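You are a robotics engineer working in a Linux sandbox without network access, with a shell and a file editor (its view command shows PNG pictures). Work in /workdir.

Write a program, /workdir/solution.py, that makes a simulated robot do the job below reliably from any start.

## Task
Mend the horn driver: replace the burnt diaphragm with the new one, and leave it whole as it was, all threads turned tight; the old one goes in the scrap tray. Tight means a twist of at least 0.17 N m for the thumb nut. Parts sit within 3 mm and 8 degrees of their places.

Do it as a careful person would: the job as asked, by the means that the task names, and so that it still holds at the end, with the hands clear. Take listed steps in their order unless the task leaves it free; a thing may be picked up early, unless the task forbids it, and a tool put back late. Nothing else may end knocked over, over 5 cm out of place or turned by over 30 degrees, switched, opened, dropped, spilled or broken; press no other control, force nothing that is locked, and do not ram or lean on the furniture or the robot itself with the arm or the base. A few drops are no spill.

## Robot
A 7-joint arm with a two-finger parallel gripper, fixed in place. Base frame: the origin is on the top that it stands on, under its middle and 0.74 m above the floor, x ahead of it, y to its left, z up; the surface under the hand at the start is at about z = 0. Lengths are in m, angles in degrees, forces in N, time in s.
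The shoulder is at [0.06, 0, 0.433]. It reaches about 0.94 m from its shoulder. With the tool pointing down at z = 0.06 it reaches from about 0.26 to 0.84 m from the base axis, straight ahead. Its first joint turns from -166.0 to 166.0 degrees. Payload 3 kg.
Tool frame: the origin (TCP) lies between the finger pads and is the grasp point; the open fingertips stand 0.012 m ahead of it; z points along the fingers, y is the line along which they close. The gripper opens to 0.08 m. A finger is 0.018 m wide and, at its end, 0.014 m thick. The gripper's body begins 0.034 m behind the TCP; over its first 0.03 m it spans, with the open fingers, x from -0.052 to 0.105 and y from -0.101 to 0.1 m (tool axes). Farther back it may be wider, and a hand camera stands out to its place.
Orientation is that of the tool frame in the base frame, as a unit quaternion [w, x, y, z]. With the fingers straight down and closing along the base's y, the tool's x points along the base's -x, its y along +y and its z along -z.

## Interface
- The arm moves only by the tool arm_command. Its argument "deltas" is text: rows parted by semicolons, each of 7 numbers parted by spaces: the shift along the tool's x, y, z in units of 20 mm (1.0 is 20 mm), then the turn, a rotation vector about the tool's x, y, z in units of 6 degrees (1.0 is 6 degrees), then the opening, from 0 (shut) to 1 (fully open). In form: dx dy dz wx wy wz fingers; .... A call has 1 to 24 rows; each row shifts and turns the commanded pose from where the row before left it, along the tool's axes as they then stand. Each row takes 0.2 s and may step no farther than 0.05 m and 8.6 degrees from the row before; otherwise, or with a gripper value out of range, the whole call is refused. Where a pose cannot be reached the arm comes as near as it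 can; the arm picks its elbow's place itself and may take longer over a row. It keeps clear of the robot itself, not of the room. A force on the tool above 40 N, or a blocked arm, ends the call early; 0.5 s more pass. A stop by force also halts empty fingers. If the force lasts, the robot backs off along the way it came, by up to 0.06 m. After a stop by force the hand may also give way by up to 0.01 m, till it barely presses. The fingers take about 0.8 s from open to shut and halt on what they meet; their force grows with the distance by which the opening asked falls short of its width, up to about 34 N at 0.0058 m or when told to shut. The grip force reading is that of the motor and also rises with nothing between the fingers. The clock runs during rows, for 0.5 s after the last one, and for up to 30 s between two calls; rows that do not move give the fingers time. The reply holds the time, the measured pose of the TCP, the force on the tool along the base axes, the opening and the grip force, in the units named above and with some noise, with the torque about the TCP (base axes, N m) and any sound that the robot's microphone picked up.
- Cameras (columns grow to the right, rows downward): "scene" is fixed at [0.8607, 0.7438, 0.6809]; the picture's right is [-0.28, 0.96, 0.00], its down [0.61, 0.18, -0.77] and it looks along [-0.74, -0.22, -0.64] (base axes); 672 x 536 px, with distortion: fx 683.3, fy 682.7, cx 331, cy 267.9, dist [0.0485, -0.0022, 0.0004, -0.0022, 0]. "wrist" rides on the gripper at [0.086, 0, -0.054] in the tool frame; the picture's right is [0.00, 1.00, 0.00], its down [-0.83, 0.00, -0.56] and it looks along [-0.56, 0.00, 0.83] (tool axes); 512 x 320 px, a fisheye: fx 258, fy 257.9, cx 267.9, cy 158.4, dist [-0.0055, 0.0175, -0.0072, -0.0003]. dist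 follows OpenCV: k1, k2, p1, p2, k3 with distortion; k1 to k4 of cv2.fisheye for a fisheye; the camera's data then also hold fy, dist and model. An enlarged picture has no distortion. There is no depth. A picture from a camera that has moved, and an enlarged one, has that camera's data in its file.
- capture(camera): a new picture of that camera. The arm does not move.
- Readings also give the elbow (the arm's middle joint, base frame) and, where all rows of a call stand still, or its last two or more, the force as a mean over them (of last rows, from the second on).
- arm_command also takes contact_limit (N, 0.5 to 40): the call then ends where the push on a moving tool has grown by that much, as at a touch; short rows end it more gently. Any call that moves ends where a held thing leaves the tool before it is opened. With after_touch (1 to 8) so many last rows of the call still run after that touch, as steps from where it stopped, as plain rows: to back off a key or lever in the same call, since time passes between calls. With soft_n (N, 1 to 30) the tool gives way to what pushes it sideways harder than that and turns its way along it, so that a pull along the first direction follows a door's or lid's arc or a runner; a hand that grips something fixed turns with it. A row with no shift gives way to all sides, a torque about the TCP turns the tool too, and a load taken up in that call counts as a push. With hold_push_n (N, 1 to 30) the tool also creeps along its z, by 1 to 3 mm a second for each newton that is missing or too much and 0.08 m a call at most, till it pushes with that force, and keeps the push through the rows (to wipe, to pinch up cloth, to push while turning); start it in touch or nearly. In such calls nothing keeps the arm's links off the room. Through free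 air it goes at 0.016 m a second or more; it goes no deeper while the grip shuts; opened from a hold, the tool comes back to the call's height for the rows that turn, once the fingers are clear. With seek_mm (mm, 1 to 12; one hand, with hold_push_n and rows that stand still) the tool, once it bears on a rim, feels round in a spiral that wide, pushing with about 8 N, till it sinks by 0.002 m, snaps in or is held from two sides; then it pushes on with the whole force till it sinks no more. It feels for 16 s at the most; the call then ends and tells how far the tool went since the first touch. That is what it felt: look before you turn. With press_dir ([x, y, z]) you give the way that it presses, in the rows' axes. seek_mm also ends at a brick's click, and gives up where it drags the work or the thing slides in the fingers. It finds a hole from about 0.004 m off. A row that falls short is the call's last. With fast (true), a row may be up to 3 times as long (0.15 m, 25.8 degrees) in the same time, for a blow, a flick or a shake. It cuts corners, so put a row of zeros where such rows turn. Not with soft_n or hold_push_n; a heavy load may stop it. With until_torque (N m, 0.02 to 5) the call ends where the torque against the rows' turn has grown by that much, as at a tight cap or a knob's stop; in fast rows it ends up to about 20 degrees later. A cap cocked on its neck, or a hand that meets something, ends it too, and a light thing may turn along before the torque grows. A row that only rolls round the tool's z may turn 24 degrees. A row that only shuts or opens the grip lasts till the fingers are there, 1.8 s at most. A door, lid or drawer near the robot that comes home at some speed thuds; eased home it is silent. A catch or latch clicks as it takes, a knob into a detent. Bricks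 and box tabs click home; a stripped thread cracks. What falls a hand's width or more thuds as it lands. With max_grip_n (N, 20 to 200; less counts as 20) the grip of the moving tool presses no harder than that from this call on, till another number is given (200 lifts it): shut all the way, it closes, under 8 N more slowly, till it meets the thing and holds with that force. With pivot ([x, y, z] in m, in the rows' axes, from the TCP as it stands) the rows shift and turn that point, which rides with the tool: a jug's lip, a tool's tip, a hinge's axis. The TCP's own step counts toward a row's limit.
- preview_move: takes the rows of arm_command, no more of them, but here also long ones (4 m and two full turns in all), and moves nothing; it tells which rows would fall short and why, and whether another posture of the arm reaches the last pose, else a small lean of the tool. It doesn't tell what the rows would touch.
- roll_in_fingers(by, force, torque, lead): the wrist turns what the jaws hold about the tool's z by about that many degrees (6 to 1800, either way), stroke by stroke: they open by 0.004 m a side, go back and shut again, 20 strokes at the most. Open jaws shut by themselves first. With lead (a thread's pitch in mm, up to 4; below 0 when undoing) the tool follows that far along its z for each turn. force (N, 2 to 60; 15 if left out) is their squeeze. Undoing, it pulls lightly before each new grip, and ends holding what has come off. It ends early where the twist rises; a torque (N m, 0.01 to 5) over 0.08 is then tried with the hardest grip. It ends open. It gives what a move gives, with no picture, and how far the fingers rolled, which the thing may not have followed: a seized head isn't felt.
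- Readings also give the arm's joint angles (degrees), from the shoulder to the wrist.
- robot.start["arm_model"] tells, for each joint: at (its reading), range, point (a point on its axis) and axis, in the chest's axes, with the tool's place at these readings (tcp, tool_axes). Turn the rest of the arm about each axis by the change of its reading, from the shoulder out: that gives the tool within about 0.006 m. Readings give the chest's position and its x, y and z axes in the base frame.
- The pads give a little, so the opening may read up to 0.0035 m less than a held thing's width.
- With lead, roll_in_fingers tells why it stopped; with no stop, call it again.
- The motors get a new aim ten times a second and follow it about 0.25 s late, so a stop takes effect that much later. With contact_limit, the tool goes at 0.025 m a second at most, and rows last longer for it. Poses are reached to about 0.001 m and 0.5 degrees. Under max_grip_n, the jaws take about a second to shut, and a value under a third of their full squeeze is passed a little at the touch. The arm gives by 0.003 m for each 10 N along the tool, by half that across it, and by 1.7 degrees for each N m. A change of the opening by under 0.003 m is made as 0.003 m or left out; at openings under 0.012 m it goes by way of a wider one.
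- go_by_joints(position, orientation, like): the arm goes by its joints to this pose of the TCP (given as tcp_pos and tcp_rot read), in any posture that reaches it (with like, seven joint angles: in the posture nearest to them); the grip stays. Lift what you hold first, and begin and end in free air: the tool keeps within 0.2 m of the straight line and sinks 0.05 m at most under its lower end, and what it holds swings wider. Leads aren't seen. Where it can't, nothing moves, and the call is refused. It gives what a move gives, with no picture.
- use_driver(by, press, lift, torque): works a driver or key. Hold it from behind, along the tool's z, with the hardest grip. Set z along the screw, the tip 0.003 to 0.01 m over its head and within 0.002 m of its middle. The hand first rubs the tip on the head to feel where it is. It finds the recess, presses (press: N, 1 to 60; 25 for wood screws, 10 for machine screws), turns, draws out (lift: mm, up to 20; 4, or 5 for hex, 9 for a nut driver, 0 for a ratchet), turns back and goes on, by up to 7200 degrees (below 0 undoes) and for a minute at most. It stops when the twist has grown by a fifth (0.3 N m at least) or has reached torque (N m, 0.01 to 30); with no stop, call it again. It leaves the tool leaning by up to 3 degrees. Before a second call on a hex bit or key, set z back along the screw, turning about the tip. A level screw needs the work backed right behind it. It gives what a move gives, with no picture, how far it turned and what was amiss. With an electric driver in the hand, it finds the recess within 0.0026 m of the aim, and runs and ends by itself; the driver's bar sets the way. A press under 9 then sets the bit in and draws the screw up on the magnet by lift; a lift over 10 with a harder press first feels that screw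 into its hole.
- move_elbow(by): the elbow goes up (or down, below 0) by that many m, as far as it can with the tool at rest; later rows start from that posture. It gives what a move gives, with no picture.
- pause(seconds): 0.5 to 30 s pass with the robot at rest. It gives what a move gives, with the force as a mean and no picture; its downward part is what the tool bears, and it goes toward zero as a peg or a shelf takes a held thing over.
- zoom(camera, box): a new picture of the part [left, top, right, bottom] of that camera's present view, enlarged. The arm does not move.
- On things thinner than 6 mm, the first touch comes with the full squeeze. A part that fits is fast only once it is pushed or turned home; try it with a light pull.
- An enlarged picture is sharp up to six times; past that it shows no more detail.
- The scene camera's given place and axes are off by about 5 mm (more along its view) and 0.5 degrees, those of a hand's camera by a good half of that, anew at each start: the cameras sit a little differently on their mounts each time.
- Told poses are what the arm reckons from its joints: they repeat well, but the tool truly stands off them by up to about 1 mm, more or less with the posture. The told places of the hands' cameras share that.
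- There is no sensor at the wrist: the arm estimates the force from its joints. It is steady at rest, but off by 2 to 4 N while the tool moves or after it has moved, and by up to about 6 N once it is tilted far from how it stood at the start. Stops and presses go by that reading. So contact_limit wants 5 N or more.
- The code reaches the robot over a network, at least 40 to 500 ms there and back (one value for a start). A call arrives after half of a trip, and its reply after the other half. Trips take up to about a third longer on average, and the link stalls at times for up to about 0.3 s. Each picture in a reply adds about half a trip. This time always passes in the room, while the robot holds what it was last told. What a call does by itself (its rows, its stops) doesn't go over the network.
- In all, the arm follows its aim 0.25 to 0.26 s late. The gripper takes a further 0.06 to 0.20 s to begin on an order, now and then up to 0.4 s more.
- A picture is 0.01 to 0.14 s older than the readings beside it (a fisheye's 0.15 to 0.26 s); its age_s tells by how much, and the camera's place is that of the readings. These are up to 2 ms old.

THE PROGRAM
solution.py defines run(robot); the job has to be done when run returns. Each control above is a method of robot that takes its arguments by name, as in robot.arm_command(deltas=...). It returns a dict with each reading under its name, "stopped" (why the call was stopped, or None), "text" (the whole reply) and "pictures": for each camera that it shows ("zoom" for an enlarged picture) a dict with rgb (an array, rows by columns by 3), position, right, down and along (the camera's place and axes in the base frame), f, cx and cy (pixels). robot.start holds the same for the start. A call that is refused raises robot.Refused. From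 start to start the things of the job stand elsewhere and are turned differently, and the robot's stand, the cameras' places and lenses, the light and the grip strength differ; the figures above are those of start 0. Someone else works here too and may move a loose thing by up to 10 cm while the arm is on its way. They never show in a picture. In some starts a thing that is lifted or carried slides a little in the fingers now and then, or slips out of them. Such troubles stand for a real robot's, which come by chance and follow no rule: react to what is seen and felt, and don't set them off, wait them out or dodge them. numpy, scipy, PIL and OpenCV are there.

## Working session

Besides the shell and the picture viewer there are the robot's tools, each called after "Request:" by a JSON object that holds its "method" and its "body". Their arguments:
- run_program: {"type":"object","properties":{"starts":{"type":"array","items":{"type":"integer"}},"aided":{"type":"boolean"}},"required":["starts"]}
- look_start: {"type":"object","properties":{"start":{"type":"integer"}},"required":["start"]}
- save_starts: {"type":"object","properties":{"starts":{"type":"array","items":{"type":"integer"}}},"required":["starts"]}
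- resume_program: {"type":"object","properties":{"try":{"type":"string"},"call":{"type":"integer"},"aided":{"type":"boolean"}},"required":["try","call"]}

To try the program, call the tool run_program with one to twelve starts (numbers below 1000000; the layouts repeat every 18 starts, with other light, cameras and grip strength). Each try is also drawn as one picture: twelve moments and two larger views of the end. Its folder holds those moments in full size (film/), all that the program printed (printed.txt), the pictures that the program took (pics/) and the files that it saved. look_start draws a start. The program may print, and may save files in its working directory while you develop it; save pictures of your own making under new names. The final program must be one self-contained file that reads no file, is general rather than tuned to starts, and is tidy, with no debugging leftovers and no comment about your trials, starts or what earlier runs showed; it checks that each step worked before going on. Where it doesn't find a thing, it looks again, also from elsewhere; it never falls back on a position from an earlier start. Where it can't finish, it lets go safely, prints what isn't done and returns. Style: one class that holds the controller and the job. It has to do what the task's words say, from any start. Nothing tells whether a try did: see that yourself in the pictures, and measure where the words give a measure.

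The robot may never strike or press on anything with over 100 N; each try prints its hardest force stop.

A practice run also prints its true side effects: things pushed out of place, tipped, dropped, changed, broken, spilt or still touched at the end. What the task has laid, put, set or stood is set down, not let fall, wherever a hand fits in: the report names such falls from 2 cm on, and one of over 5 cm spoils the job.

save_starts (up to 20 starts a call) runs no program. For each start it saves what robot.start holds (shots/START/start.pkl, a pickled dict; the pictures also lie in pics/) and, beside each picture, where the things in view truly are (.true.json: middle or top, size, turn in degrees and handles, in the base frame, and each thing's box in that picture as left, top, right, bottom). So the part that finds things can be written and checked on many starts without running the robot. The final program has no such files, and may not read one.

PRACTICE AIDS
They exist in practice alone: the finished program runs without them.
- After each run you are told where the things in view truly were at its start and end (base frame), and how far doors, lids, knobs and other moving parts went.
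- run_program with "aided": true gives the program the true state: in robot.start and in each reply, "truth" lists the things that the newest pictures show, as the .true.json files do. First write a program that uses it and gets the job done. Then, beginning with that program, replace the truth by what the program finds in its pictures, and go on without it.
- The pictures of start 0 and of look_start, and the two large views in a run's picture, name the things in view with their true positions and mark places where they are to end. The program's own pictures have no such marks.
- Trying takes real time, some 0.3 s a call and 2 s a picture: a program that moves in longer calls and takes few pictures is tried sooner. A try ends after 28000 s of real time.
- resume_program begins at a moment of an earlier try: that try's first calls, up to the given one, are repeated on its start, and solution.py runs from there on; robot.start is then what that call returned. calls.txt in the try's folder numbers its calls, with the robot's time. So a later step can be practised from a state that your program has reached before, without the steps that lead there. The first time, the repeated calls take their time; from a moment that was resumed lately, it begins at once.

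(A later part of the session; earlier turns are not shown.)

Request:
{"method": "run_program", "body": {"starts": [1020,1021,1022,1023,1024,1025,1026,1027,1028,1029,1030,1031], "aided": false}}

```text
start 1020: the program ran to its end; ended at 1122 s after 504 calls; force stops 0; side effects: none; picture: runs/064_start1020/film.png
truly, at the start (base frame, m): new diaphragm middle [0.105, 0.757, 0.013], turned 5.0 degrees; driver cover middle [0.28, 0.6, 0.063], turned -90.0 degrees; thumb nut middle [0.326, 0.6, 0.073], turned -90.0 degrees; thumb nut middle [0.257, 0.64, 0.073], turned -90.0 degrees; thumb nut middle [0.257, 0.56, 0.073], turned -90.0 degrees; scrap top [0.3, 0.3, 0.004], turned -94.0 degrees; driver magnet middle [0.28, 0.6, 0.033], turned -90.0 degrees; scrap tray middle [0.3, 0.3, 0.014], turned -94.0 degrees; cork rest middle [0.14, 0.804, 0.009], turned -55.0 degrees
truly, at the end (base frame, m): driver cover middle [0.281, 0.599, 0.063], turned -88.0 degrees; thumb nut middle [0.325, 0.601, 0.072], turned 148.0 degrees; thumb nut middle [0.255, 0.638, 0.072], turned 171.0 degrees; thumb nut middle [0.258, 0.559, 0.072], turned 177.0 degrees; burnt diaphragm middle [0.298, 0.3, 0.011], turned -123.0 degrees; scrap top [0.3, 0.3, 0.004], turned -94.0 degrees; driver magnet middle [0.28, 0.599, 0.033], turned -88.0 degrees; driver leaflet middle [0.562, 0.602, 0.133], turned -87.0 degrees; cork rest middle [0.14, 0.804, 0.009], turned -55.0 degrees; scrap tray middle [0.3, 0.3, 0.014], turned -94.0 degrees
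The driver is mended.

start 1021: the program ran to its end; ended at 1319 s after 659 calls; force stops 0; side effects: none; picture: runs/064_start1021/film.png
truly, at the start (base frame, m): new diaphragm middle [0.825, 0.157, 0.011], turned 131.0 degrees; driver cover middle [0.65, 0.169, 0.063], turned 180.0 degrees; thumb nut middle [0.65, 0.124, 0.073], turned 180.0 degrees; thumb nut middle [0.69, 0.193, 0.073], turned 180.0 degrees; thumb nut middle [0.61, 0.193, 0.073], turned 180.0 degrees; scrap top [0.35, 0.15, 0.004], turned 176.0 degrees; driver leaflet middle [0.582, -0.105, 0.133], turned 172.0 degrees
truly, at the end (base frame, m): driver cover middle [0.65, 0.168, 0.063], turned 179.0 degrees; thumb nut middle [0.649, 0.123, 0.072], turned -8.0 degrees; thumb nut middle [0.69, 0.191, 0.072], turned 42.0 degrees; thumb nut middle [0.611, 0.193, 0.072], turned 86.0 degrees; burnt diaphragm middle [0.348, 0.15, 0.011], turned -153.0 degrees; scrap top [0.35, 0.15, 0.004], turned 176.0 degrees; driver magnet middle [0.65, 0.169, 0.033], turned 179.0 degrees; cork rest middle [0.787, 0.1, 0.009], turned 178.0 degrees; driver leaflet middle [0.582, -0.105, 0.133], turned 172.0 degrees; scrap tray middle [0.35, 0.15, 0.014], turned 176.0 degrees
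Setback: the new diaphragm sits askew in the fingers.
Setback: the first nut is no longer where it was.
Setback: the first nut sits askew in the fingers.
Setback: the first nut sits askew in the fingers.
Setback: the first nut sits askew in the fingers.
The driver is mended.

start 1022: the program ran to its end; ended at 1424 s after 533 calls; force stops 0; side effects: none; picture: runs/064_start1022/film.png
truly, at the start (base frame, m): new diaphragm middle [0.609, 0.414, 0.007], turned 26.0 degrees; driver cover middle [0.481, 0.438, 0.063], turned -135.0 degrees; thumb nut middle [0.513, 0.406, 0.073], turned -135.0 degrees; thumb nut middle [0.493, 0.483, 0.073], turned -135.0 degrees; thumb nut middle [0.436, 0.427, 0.073], turned -135.0 degrees; scrap top [0.283, 0.212, 0.004], turned -139.0 degrees
truly, at the end (base frame, m): driver cover middle [0.481, 0.436, 0.063], turned -133.0 degrees; thumb nut middle [0.513, 0.405, 0.072], turned 136.0 degrees; thumb nut middle [0.491, 0.481, 0.072], turned 56.0 degrees; thumb nut middle [0.436, 0.424, 0.072], turned 127.0 degrees; burnt diaphragm middle [0.279, 0.212, 0.011], turned -107.0 degrees; scrap top [0.283, 0.212, 0.004], turned -139.0 degrees; driver magnet middle [0.48, 0.437, 0.033], turned -134.0 degrees; driver leaflet middle [0.716, 0.237, 0.133], turned -131.0 degrees; cork rest middle [0.636, 0.608, 0.009], turned -127.0 degrees; scrap tray middle [0.283, 0.212, 0.014], turned -139.0 degrees
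The driver is mended.

start 1023: the program ran to its end; ended at 1163 s after 508 calls; force stops 0; side effects: none; picture: runs/064_start1023/film.png
truly, at the start (base frame, m): new diaphragm middle [0.603, 0.432, 0.007], turned -149.0 degrees; driver cover middle [0.623, 0.297, 0.063], turned -135.0 degrees; thumb nut middle [0.655, 0.265, 0.073], turned -135.0 degrees; thumb nut middle [0.634, 0.342, 0.073], turned -135.0 degrees; thumb nut middle [0.578, 0.285, 0.073], turned -135.0 degrees; scrap top [0.424, 0.071, 0.004], turned -139.0 degrees; driver magnet middle [0.622, 0.297, 0.033], turned -135.0 degrees
truly, at the end (base frame, m): driver cover middle [0.623, 0.296, 0.063], turned -135.0 degrees; thumb nut middle [0.655, 0.264, 0.072], turned 126.0 degrees; thumb nut middle [0.634, 0.341, 0.072], turned 52.0 degrees; thumb nut middle [0.578, 0.285, 0.072], turned 132.0 degrees; burnt diaphragm middle [0.425, 0.07, 0.011], turned -109.0 degrees; scrap top [0.424, 0.071, 0.004], turned -139.0 degrees; driver magnet middle [0.622, 0.296, 0.033], turned -135.0 degrees; driver leaflet middle [0.737, 0.08, 0.133], turned -123.0 degrees; cork rest middle [0.778, 0.467, 0.009], turned -127.0 degrees; scrap tray middle [0.424, 0.071, 0.014], turned -139.0 degrees
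The driver is mended.

start 1024: the program ran to its end; ended at 1172 s after 515 calls; force stops 0; side effects: none; picture: runs/064_start1024/film.png
truly, at the start (base frame, m): new diaphragm middle [0.783, 0.179, 0.007], turned 59.0 degrees; driver cover middle [0.65, 0.17, 0.063], turned -180.0 degrees; thumb nut middle [0.65, 0.124, 0.073], turned -180.0 degrees; thumb nut middle [0.69, 0.193, 0.073], turned -180.0 degrees; thumb nut middle [0.61, 0.193, 0.073], turned -180.0 degrees; scrap top [0.35, 0.15, 0.004], turned 176.0 degrees; driver leaflet middle [0.535, -0.096, 0.133], turned -179.0 degrees; scrap tray middle [0.35, 0.15, 0.014], turned 176.0 degrees; driver magnet middle [0.65, 0.17, 0.033], turned -180.0 degrees
truly, at the end (base frame, m): driver cover middle [0.65, 0.17, 0.063], turned 179.0 degrees; thumb nut middle [0.648, 0.124, 0.072], turned -4.0 degrees; thumb nut middle [0.69, 0.192, 0.072], turned 72.0 degrees; thumb nut middle [0.61, 0.194, 0.072], turned 84.0 degrees; burnt diaphragm middle [0.348, 0.148, 0.011], turned -152.0 degrees; scrap top [0.35, 0.15, 0.004], turned 176.0 degrees; driver magnet middle [0.649, 0.17, 0.033], turned 178.0 degrees; driver leaflet middle [0.535, -0.096, 0.133], turned -179.0 degrees; cork rest middle [0.88, 0.18, 0.009], turned -172.0 degrees; scrap tray middle [0.35, 0.15, 0.014], turned 176.0 degrees
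The driver is mended.

start 1025: the program ran to its end; ended at 1156 s after 506 calls; force stops 0; side effects: none; picture: runs/064_start1025/film.png
truly, at the start (base frame, m): new diaphragm middle [0.668, -0.19, 0.007], turned -52.0 degrees; driver cover middle [0.438, -0.128, 0.063], turned 135.0 degrees; thumb nut middle [0.406, -0.16, 0.073], turned 135.0 degrees; thumb nut middle [0.483, -0.139, 0.073], turned 135.0 degrees; thumb nut middle [0.427, -0.083, 0.073], turned 135.0 degrees; scrap top [0.212, 0.071, 0.004], turned 131.0 degrees
truly, at the end (base frame, m): driver cover middle [0.437, -0.128, 0.063], turned 133.0 degrees; thumb nut middle [0.404, -0.159, 0.072], turned 10.0 degrees; thumb nut middle [0.481, -0.141, 0.072], turned 60.0 degrees; thumb nut middle [0.427, -0.083, 0.072], turned -50.0 degrees; burnt diaphragm middle [0.208, 0.071, 0.011], turned 178.0 degrees; scrap top [0.212, 0.071, 0.004], turned 131.0 degrees; driver magnet middle [0.437, -0.128, 0.033], turned 133.0 degrees; cork rest middle [0.616, -0.145, 0.009], turned 141.0 degrees; driver leaflet middle [0.274, -0.346, 0.133], turned 118.0 degrees; scrap tray middle [0.212, 0.071, 0.014], turned 131.0 degrees
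The driver is mended.

start 1026: the program ran to its end; ended at 1238 s after 537 calls; force stops 0; side effects: none; picture: runs/064_start1026/film.png
truly, at the start (base frame, m): new diaphragm middle [0.026, 0.519, 0.017], turned -152.0 degrees; driver cover middle [0.155, 0.552, 0.063], turned 45.0 degrees; thumb nut middle [0.123, 0.584, 0.073], turned 45.0 degrees; thumb nut middle [0.144, 0.507, 0.073], turned 45.0 degrees; thumb nut middle [0.2, 0.563, 0.073], turned 45.0 degrees; scrap top [0.354, 0.778, 0.004], turned 41.0 degrees; cork rest middle [0.032, 0.47, 0.009], turned 44.0 degrees; driver leaflet middle [0.013, 0.764, 0.133], turned 50.0 degrees; driver magnet middle [0.156, 0.552, 0.033], turned 45.0 degrees
truly, at the end (base frame, m): driver cover middle [0.156, 0.552, 0.063], turned 45.0 degrees; thumb nut middle [0.124, 0.584, 0.072], turned -118.0 degrees; thumb nut middle [0.144, 0.507, 0.072], turned -120.0 degrees; thumb nut middle [0.201, 0.562, 0.072], turned -69.0 degrees; burnt diaphragm middle [0.341, 0.778, 0.011], turned -46.0 degrees; scrap top [0.348, 0.777, 0.004], turned 41.0 degrees; driver magnet middle [0.156, 0.551, 0.033], turned 44.0 degrees; cork rest middle [0.032, 0.47, 0.009], turned 44.0 degrees; driver leaflet middle [0.013, 0.764, 0.133], turned 50.0 degrees; scrap tray middle [0.348, 0.777, 0.014], turned 41.0 degrees
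Setback: the new diaphragm sits askew in the fingers.
The driver is mended.

start 1027: the program ran to its end; ended at 1277 s after 580 calls; force stops 0; side effects: none; picture: runs/064_start1027/film.png
truly, at the start (base frame, m): new diaphragm middle [0.228, 0.715, 0.007], turned -153.0 degrees; driver cover middle [0.281, 0.6, 0.063], turned -90.0 degrees; thumb nut middle [0.326, 0.6, 0.073], turned -90.0 degrees; thumb nut middle [0.257, 0.64, 0.073], turned -90.0 degrees; thumb nut middle [0.257, 0.56, 0.073], turned -90.0 degrees; scrap top [0.3, 0.3, 0.004], turned -94.0 degrees; scrap tray middle [0.3, 0.3, 0.014], turned -94.0 degrees; driver leaflet middle [0.551, 0.644, 0.133], turned -105.0 degrees; driver magnet middle [0.28, 0.6, 0.033], turned -90.0 degrees
truly, at the end (base frame, m): driver cover middle [0.28, 0.599, 0.063], turned -89.0 degrees; thumb nut middle [0.325, 0.6, 0.072], turned 167.0 degrees; thumb nut middle [0.256, 0.639, 0.072], turned -96.0 degrees; thumb nut middle [0.257, 0.559, 0.072], turned 178.0 degrees; burnt diaphragm middle [0.299, 0.298, 0.011], turned -69.0 degrees; scrap top [0.3, 0.3, 0.004], turned -94.0 degrees; driver magnet middle [0.279, 0.599, 0.033], turned -89.0 degrees; driver leaflet middle [0.551, 0.644, 0.133], turned -105.0 degrees; cork rest middle [0.27, 0.83, 0.009], turned -82.0 degrees; scrap tray middle [0.3, 0.3, 0.014], turned -94.0 degrees
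Setback: the third nut slipped out of the fingers.
Setback: this hold on the new diaphragm does not suit its seat.
The driver is mended.

start 1028: the program ran to its end; ended at 1376 s after 541 calls; force stops 1, the hardest at 40 N; side effects: none; picture: runs/064_start1028/film.png
truly, at the start (base frame, m): new diaphragm middle [0.044, -0.591, 0.007], turned 165.0 degrees; driver cover middle [0.17, -0.5, 0.063], turned 90.0 degrees; thumb nut middle [0.124, -0.5, 0.073], turned 90.0 degrees; thumb nut middle [0.193, -0.54, 0.073], turned 90.0 degrees; thumb nut middle [0.193, -0.46, 0.073], turned 90.0 degrees; scrap top [0.15, -0.2, 0.004], turned 86.0 degrees; driver magnet middle [0.17, -0.5, 0.033], turned 90.0 degrees; scrap tray middle [0.15, -0.2, 0.014], turned 86.0 degrees
truly, at the end (base frame, m): driver cover middle [0.167, -0.5, 0.063], turned 86.0 degrees; thumb nut middle [0.122, -0.497, 0.072], turned -82.0 degrees; thumb nut middle [0.189, -0.541, 0.072], turned 1.0 degrees; thumb nut middle [0.193, -0.461, 0.072], turned 3.0 degrees; burnt diaphragm middle [0.16, -0.196, 0.011], turned 61.0 degrees; scrap top [0.15, -0.2, 0.004], turned 86.0 degrees; driver magnet middle [0.168, -0.5, 0.033], turned 87.0 degrees; cork rest middle [0.18, -0.73, 0.009], turned 98.0 degrees; driver leaflet middle [-0.161, -0.474, 0.133], turned 90.0 degrees; scrap tray middle [0.15, -0.2, 0.014], turned 86.0 degrees
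Setback: the fingers did not close on the second nut.
Setback: the second nut does not come free.
The driver is mended.

start 1029: the program ran to its end; ended at 1357 s after 650 calls; force stops 0; side effects: none; picture: runs/064_start1029/film.png
truly, at the start (base frame, m): new diaphragm middle [0.067, -0.777, 0.011], turned 39.0 degrees; driver cover middle [0.12, -0.5, 0.063], turned 90.0 degrees; thumb nut middle [0.074, -0.5, 0.073], turned 90.0 degrees; thumb nut middle [0.143, -0.54, 0.073], turned 90.0 degrees; thumb nut middle [0.143, -0.46, 0.073], turned 90.0 degrees; scrap top [0.1, -0.2, 0.004], turned 86.0 degrees; driver leaflet middle [-0.176, -0.483, 0.133], turned 97.0 degrees; driver magnet middle [0.12, -0.5, 0.033], turned 90.0 degrees
truly, at the end (base frame, m): driver cover middle [0.119, -0.499, 0.063], turned 89.0 degrees; thumb nut middle [0.074, -0.499, 0.072], turned -15.0 degrees; thumb nut middle [0.142, -0.539, 0.072], turned 77.0 degrees; thumb nut middle [0.143, -0.46, 0.072], turned 160.0 degrees; burnt diaphragm middle [0.099, -0.214, 0.011], turned -176.0 degrees; scrap top [0.1, -0.2, 0.004], turned 86.0 degrees; driver magnet middle [0.12, -0.499, 0.033], turned 89.0 degrees; cork rest middle [0.054, -0.713, 0.009], turned 78.0 degrees; driver leaflet middle [-0.176, -0.483, 0.133], turned 97.0 degrees; scrap tray middle [0.1, -0.2, 0.014], turned 86.0 degrees
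Setback: the third nut slipped out of the fingers.
Setback: the third nut slipped out of the fingers.
Setback: the new diaphragm sits askew in the fingers.
The driver is mended.

start 1030: the program ran to its end; ended at 1182 s after 555 calls; force stops 0; side effects: none; picture: runs/064_start1030/film.png
truly, at the start (base frame, m): new diaphragm middle [0.321, -0.637, 0.007], turned -81.0 degrees; driver cover middle [0.22, -0.4, 0.063], turned 90.0 degrees; thumb nut middle [0.174, -0.4, 0.073], turned 90.0 degrees; thumb nut middle [0.243, -0.44, 0.073], turned 90.0 degrees; thumb nut middle [0.243, -0.36, 0.073], turned 90.0 degrees; scrap top [0.2, -0.1, 0.004], turned 86.0 degrees; driver magnet middle [0.22, -0.4, 0.033], turned 90.0 degrees; cork rest middle [0.286, -0.562, 0.009], turned 72.0 degrees; driver leaflet middle [-0.088, -0.45, 0.133], turned 95.0 degrees; scrap tray middle [0.2, -0.1, 0.014], turned 86.0 degrees
truly, at the end (base frame, m): driver cover middle [0.219, -0.398, 0.063], turned 90.0 degrees; thumb nut middle [0.173, -0.398, 0.072], turned -11.0 degrees; thumb nut middle [0.242, -0.438, 0.072], turned 8.0 degrees; thumb nut middle [0.242, -0.359, 0.072], turned -180.0 degrees; burnt diaphragm middle [0.205, -0.091, 0.011], turned -114.0 degrees; scrap top [0.203, -0.096, 0.004], turned 86.0 degrees; driver magnet middle [0.219, -0.398, 0.033], turned 90.0 degrees; cork rest middle [0.286, -0.562, 0.009], turned 72.0 degrees; driver leaflet middle [-0.088, -0.45, 0.133], turned 95.0 degrees; scrap tray middle [0.203, -0.096, 0.014], turned 86.0 degrees
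Setback: the first nut slipped out of the fingers.
The driver is mended.

start 1031: the program ran to its end; ended at 1208 s after 599 calls; force stops 0; side effects: none; picture: runs/064_start1031/film.png
truly, at the start (base frame, m): new diaphragm middle [0.421, 0.581, 0.007], turned -163.0 degrees; driver cover middle [0.28, 0.6, 0.063], turned -90.0 degrees; thumb nut middle [0.326, 0.6, 0.073], turned -90.0 degrees; thumb nut middle [0.257, 0.64, 0.073], turned -90.0 degrees; thumb nut middle [0.257, 0.56, 0.073], turned -90.0 degrees; scrap top [0.3, 0.3, 0.004], turned -94.0 degrees; driver magnet middle [0.28, 0.6, 0.033], turned -90.0 degrees; scrap tray middle [0.3, 0.3, 0.014], turned -94.0 degrees; driver leaflet middle [0.594, 0.559, 0.133], turned -98.0 degrees
truly, at the end (base frame, m): driver cover middle [0.281, 0.6, 0.063], turned -90.0 degrees; thumb nut middle [0.326, 0.599, 0.072], turned -64.0 degrees; thumb nut middle [0.257, 0.64, 0.072], turned -96.0 degrees; thumb nut middle [0.257, 0.56, 0.072], turned 179.0 degrees; burnt diaphragm middle [0.299, 0.299, 0.011], turned -68.0 degrees; scrap top [0.3, 0.3, 0.004], turned -94.0 degrees; driver magnet middle [0.28, 0.6, 0.033], turned -90.0 degrees; driver leaflet middle [0.594, 0.559, 0.133], turned -98.0 degrees; cork rest middle [0.27, 0.83, 0.009], turned -82.0 degrees; scrap tray middle [0.3, 0.3, 0.014], turned -94.0 degrees
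Setback: the third nut slipped out of the fingers.
Setback: the third nut sits askew in the fingers.
The driver is mended.
```

View /workdir/runs/064_start1028/film.png

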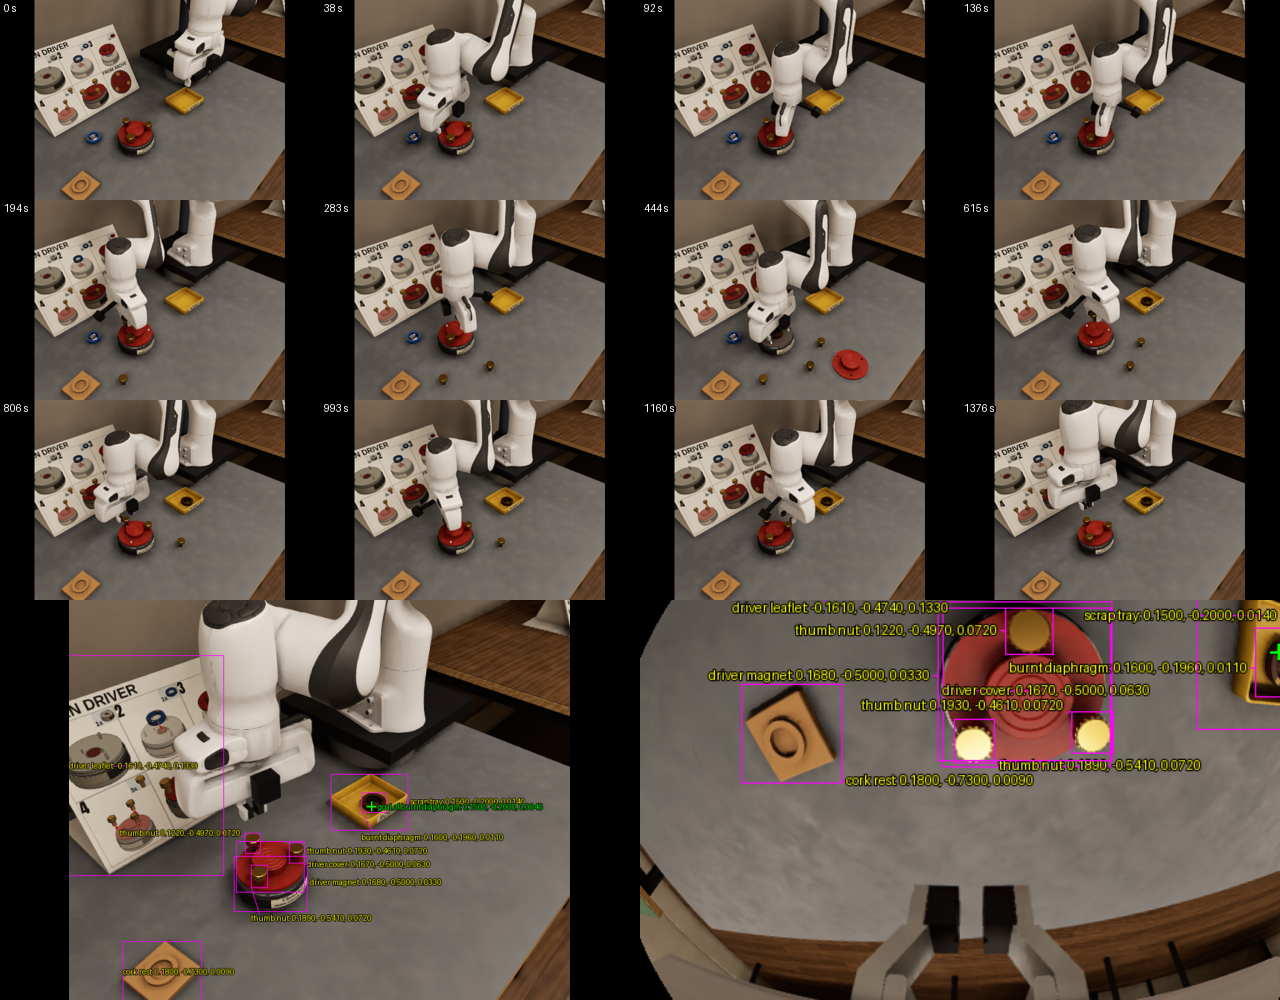

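```bash
cd /workdir && ls runs/064_start1028 runs/064_start1028/film && cat runs/064_start1028/printed.txt && awk '{print $4}' runs/064_start1028/calls.txt | sort | uniq -c; grep -n -i "stop\|force" runs/064_start1028/calls.txt | head; ls runs/064_start1028/pics | grep png | tr '\n' ' '
```

```text
runs/064_start1028:
calls.txt
film
film.png
pics
printed.txt
solution.py

runs/064_start1028/film:
00_0s.png
01_38s.png
02_92s.png
03_136s.png
04_194s.png
05_283s.png
06_444s.png
07_615s.png
08_806s.png
09_993s.png
10_1160s.png
11_1376s.png
Setback: the fingers did not close on the second nut.
Setback: the second nut does not come free.
The driver is mended.
    388 arm_command
     15 capture
      3 move_elbow
     59 preview_move
     14 roll_in_fingers
     62 zoom
000_scene.png 000_wrist.png 005_wrist.png 006_scene.png 009_wrist.png 014_wrist.png 017_wrist.png 021_zoom.png 022_wrist.png 024_zoom.png 027_zoom.png 028_wrist.png 030_zoom.png 033_zoom.png 034_wrist.png 038_zoom.png 039_wrist.png 044_zoom.png 084_zoom.png 092_zoom.png 099_zoom.png 132_zoom.png 138_zoom.png 144_zoom.png 175_zoom.png 185_zoom.png 188_zoom.png 192_zoom.png 199_zoom.png 211_zoom.png 214_wrist.png 217_zoom.png 221_zoom.png 230_zoom.png 239_zoom.png 242_wrist.png 245_zoom.png 248_wrist.png 249_zoom.png 253_zoom.png 254_wrist.png 259_zoom.png 269_zoom.png 273_zoom.png 277_zoom.png 287_zoom.png 290_zoom.png 293_zoom.png 297_zoom.png 304_zoom.png 308_zoom.png 322_zoom.png 325_zoom.png 329_zoom.png 336_zoom.png 341_zoom.png 344_zoom.png 346_zoom.png 382_zoom.png 386_zoom.png 395_zoom.png 399_zoom.png 402_zoom.png 405_zoom.png 418_wrist.png 419_zoom.png 422_zoom.png 423_wrist.png 427_zoom.png 442_zoom.png 476_zoom.png 480_zoom.png 487_zoom.png 491_zoom.png 494_zoom.png 496_zoom.png 535_zoom.png 552_zoom.png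 573_zoom.png 
```

```bash
cd /workdir && sed -n 395,450p runs/064_start1028/calls.txt | tr '\n' ';'; python3 - <<'E'
from PIL import Image, ImageDraw
d='runs/064_start1028/pics/'
n=['395_zoom','399_zoom','402_zoom','405_zoom','418_wrist','419_zoom','422_zoom','423_wrist','427_zoom','442_zoom','476_zoom','573_zoom']
W=Image.new('RGB',(1600,900))
for i,k in enumerate(n):
    im=Image.open(d+k+'.png').convert('RGB'); im.thumbnail((400,300)); ImageDraw.Draw(im).text((3,3),k,fill=(255,255,0)); W.paste(im,(i%4*400,i//4*300))
W.save('v/m1028.png')
E
```

```text
395 822.5 s arm_command;396 824.1 s arm_command;397 825.2 s arm_command;398 826.5 s arm_command;399 827.7 s arm_command;400 828.8 s arm_command;401 831.2 s arm_command;402 861.9 s roll_in_fingers;403 865.1 s arm_command;404 866.6 s arm_command;405 868.6 s arm_command;406 899.0 s roll_in_fingers;407 902.1 s arm_command;408 903.5 s arm_command;409 905.5 s arm_command;410 935.4 s roll_in_fingers;411 938.6 s arm_command;412 940.2 s arm_command;413 942.4 s arm_command;414 970.5 s roll_in_fingers;415 974.3 s arm_command;416 977.6 s arm_command;417 980.8 s arm_command;418 992.6 s roll_in_fingers;419 995.0 s arm_command;420 998.4 s arm_command;421 999.8 s arm_command;422 1001.1 s arm_command;423 1001.4 s preview_move;424 1004.2 s arm_command;425 1004.5 s zoom;426 1005.7 s preview_move;427 1006.9 s arm_command;428 1008.7 s arm_command;429 1009.0 s zoom;430 1011.1 s arm_command;431 1012.3 s arm_command;432 1014.7 s arm_command;433 1016.0 s arm_command;434 1018.8 s arm_command;435 1020.2 s arm_command;436 1020.5 s zoom;437 1021.6 s preview_move;438 1021.9 s preview_move;439 1026.3 s arm_command;440 1026.6 s zoom;441 1027.2 s preview_move;442 1028.9 s arm_command;443 1029.2 s zoom;444 1030.1 s preview_move;445 1030.3 s zoom;446 1032.1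 s arm_command;447 1034.3 s arm_command;448 1035.5 s arm_command;449 1036.7 s arm_command;450 1037.8 s arm_command;
```

View /workdir/v/m1028.png

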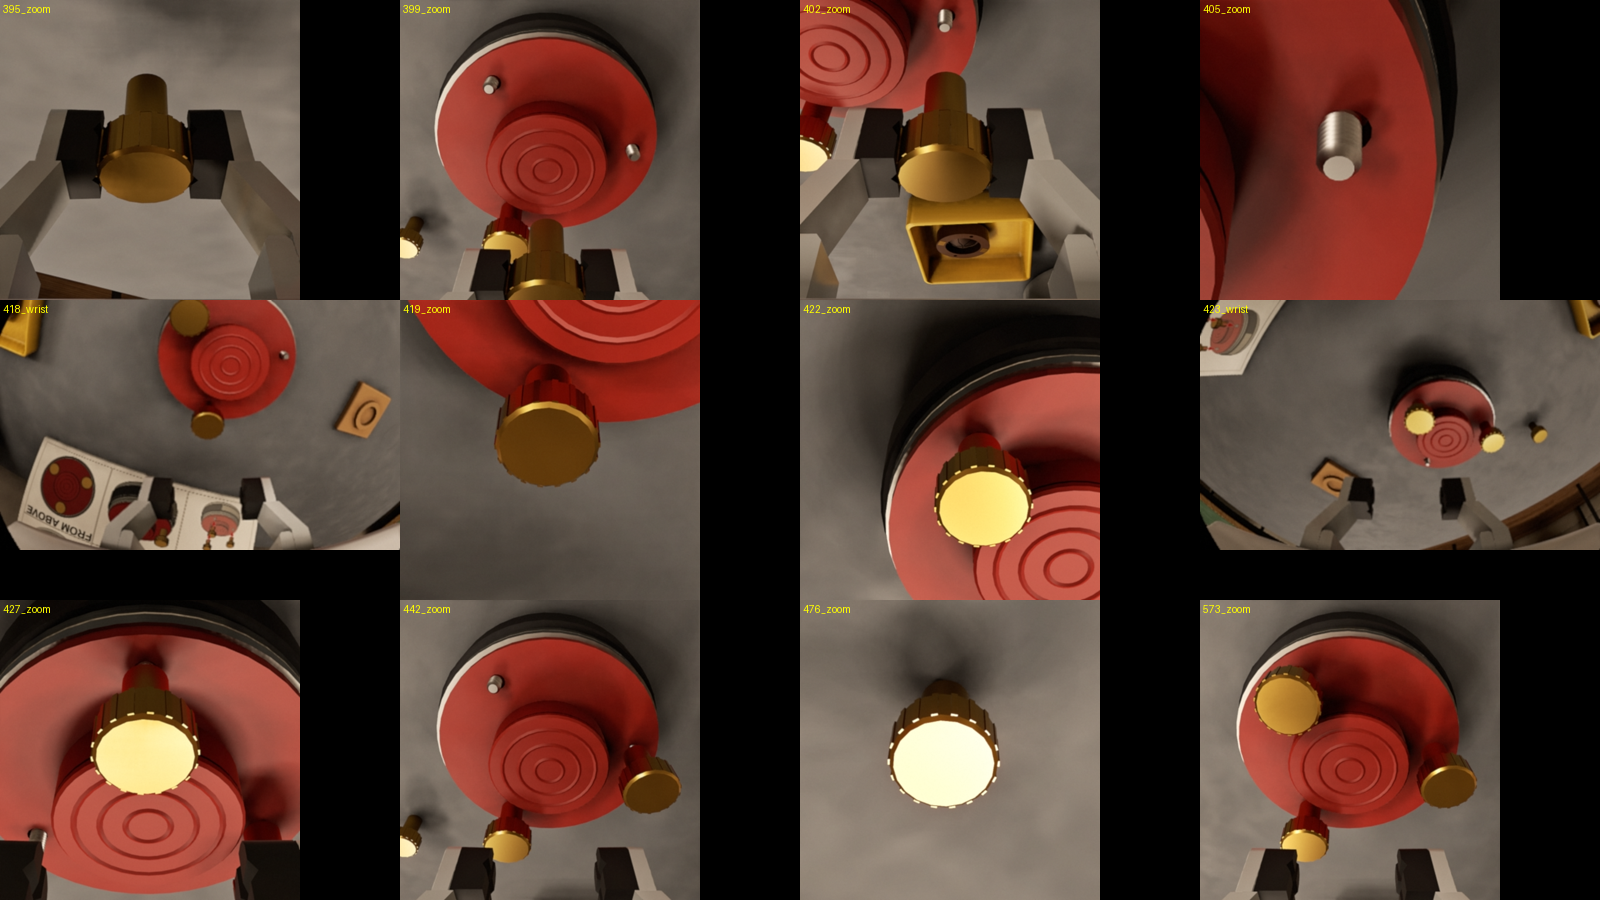

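```bash
cd /workdir && python3 - <<'E'
from PIL import Image, ImageDraw
import glob, numpy as np, cv2
W=Image.new('RGB',(1800,600)); E=Image.new('RGB',(1800,1080))
for i,s in enumerate(range(1020,1032)):
    fs=sorted(glob.glob(f'runs/064_start{s}/pics/*_zoom.png'))
    last=None
    for f in fs:
        a=np.array(Image.open(f).convert('RGB')); h=cv2.cvtColor(a.astype(np.float32)/255,cv2.COLOR_RGB2HSV)
        m=((h[...,0]>195)&(h[...,0]<260)&(h[...,1]>0.3)&(h[...,2]>0.1))
        H,Wd=m.shape
        red=(((h[...,0]<16)|(h[...,0]>342))&(h[...,1]>0.45)).mean()
        if m[H//4:3*H//4,Wd//4:3*Wd//4].mean()>0.1 and red<0.1: last=f
    im=Image.open(last).convert('RGB'); im.thumbnail((300,300)); ImageDraw.Draw(im).text((3,3),f'{s} {last[-12:]}',fill=(255,255,0)); W.paste(im,(i%6*300,i//6*300))
    f=sorted(glob.glob(f'runs/064_start{s}/film/*.png'))[-1]
    im=Image.open(f).convert('RGB'); im.thumbnail((450,360)); ImageDraw.Draw(im).text((3,3),f'{s}',fill=(255,255,0)); E.paste(im,(i%4*450,i//4*360))
W.save('v/seated.png'); E.save('v/ends.png')
E
for s in $(seq 1020 1031); do echo $s $(grep -c roll_in runs/064_start$s/calls.txt); done
```

```text
1020 11
1021 11
1022 12
1023 10
1024 10
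1025 10
1026 10
1027 9
1028 14
1029 12
1030 10
1031 10
```

View /workdir/v/seated.png

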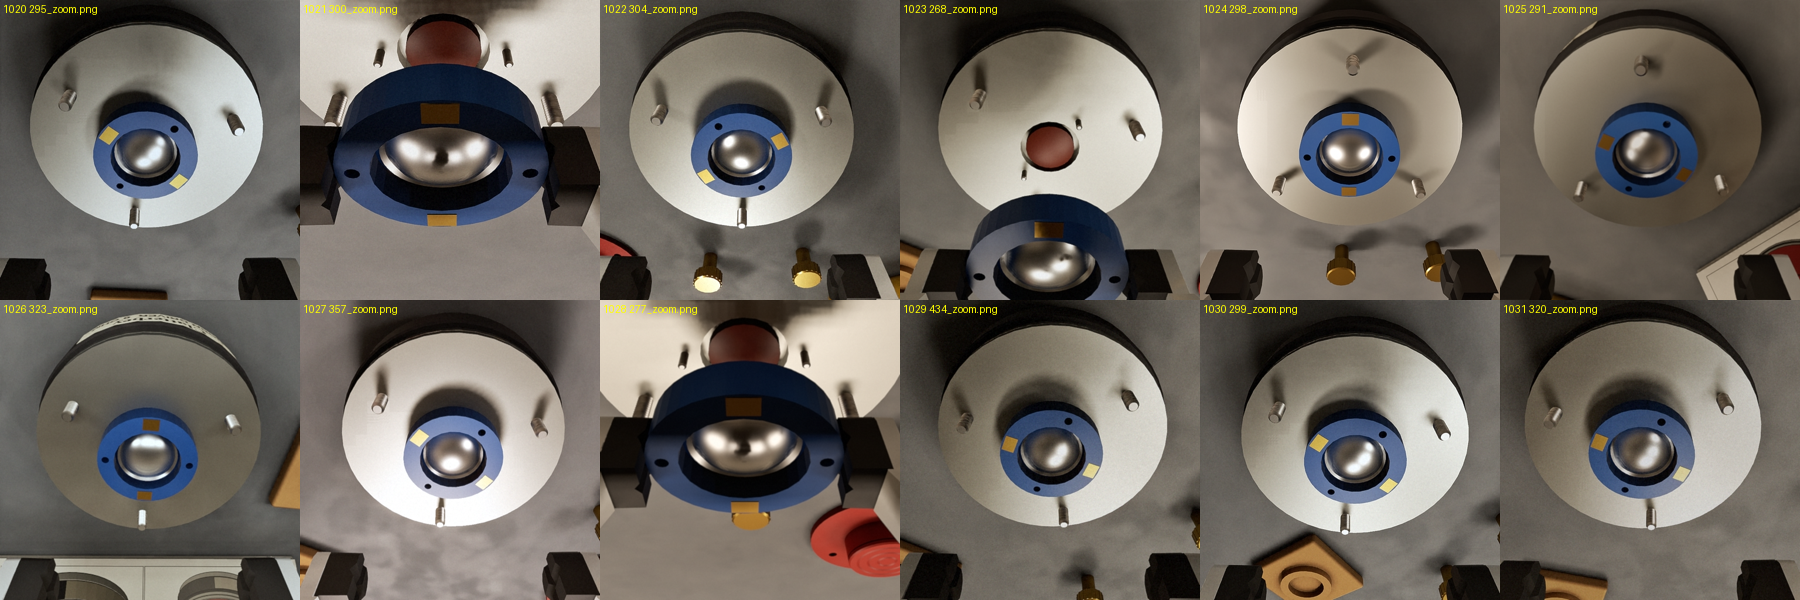

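View /workdir/v/ends.png

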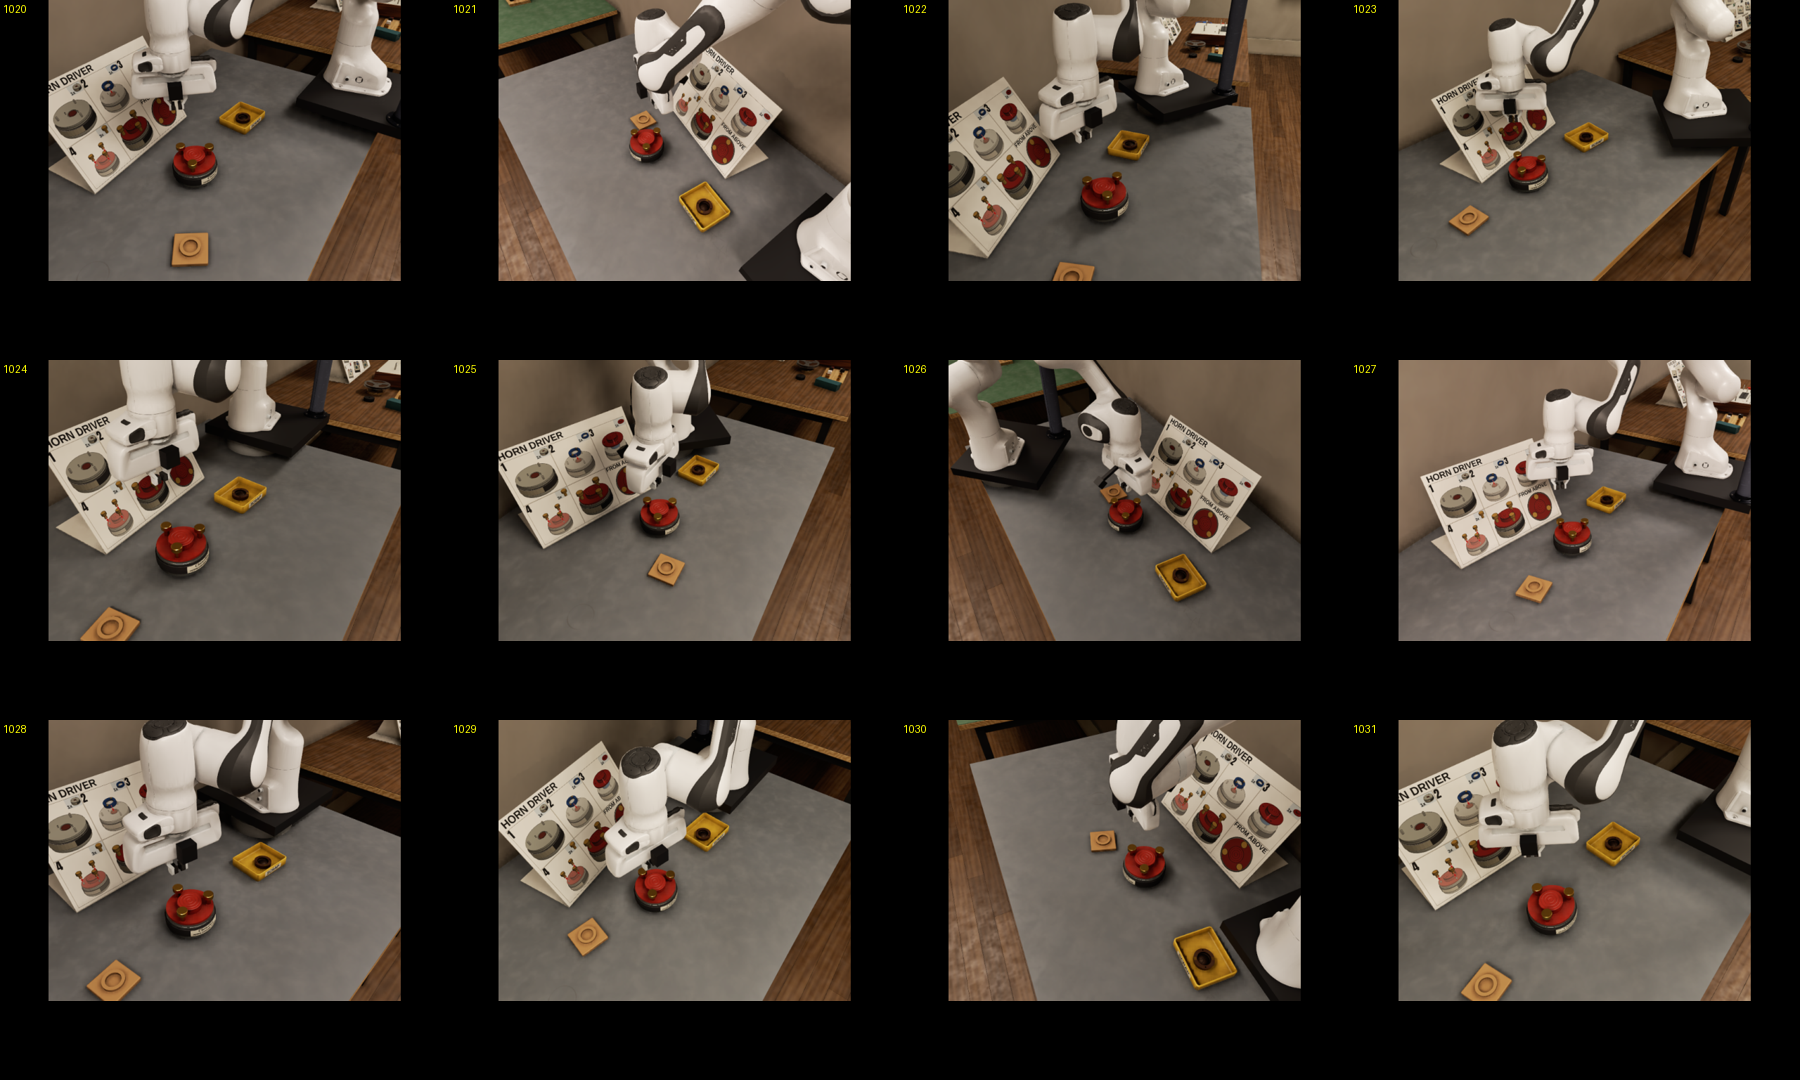

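```bash
cd /workdir && python3 - <<'E'
from PIL import Image, ImageDraw
import glob
W=Image.new('RGB',(1200,900))
for r,(s,n) in enumerate(((1021,300),(1023,268),(1028,277))):
    fs=[f for f in sorted(glob.glob(f'runs/064_start{s}/pics/*_zoom.png')) if int(f.split('/')[-1][:3])>n][:4]
    for c,f in enumerate(fs):
        im=Image.open(f).convert('RGB'); im.thumbnail((300,300)); ImageDraw.Draw(im).text((3,3),f'{s} {f[-12:]}',fill=(255,255,0)); W.paste(im,(c*300,r*300))
W.save('v/seated3.png')
E
cmp solution.py sol_final3.py && echo same
```

```text
same
```

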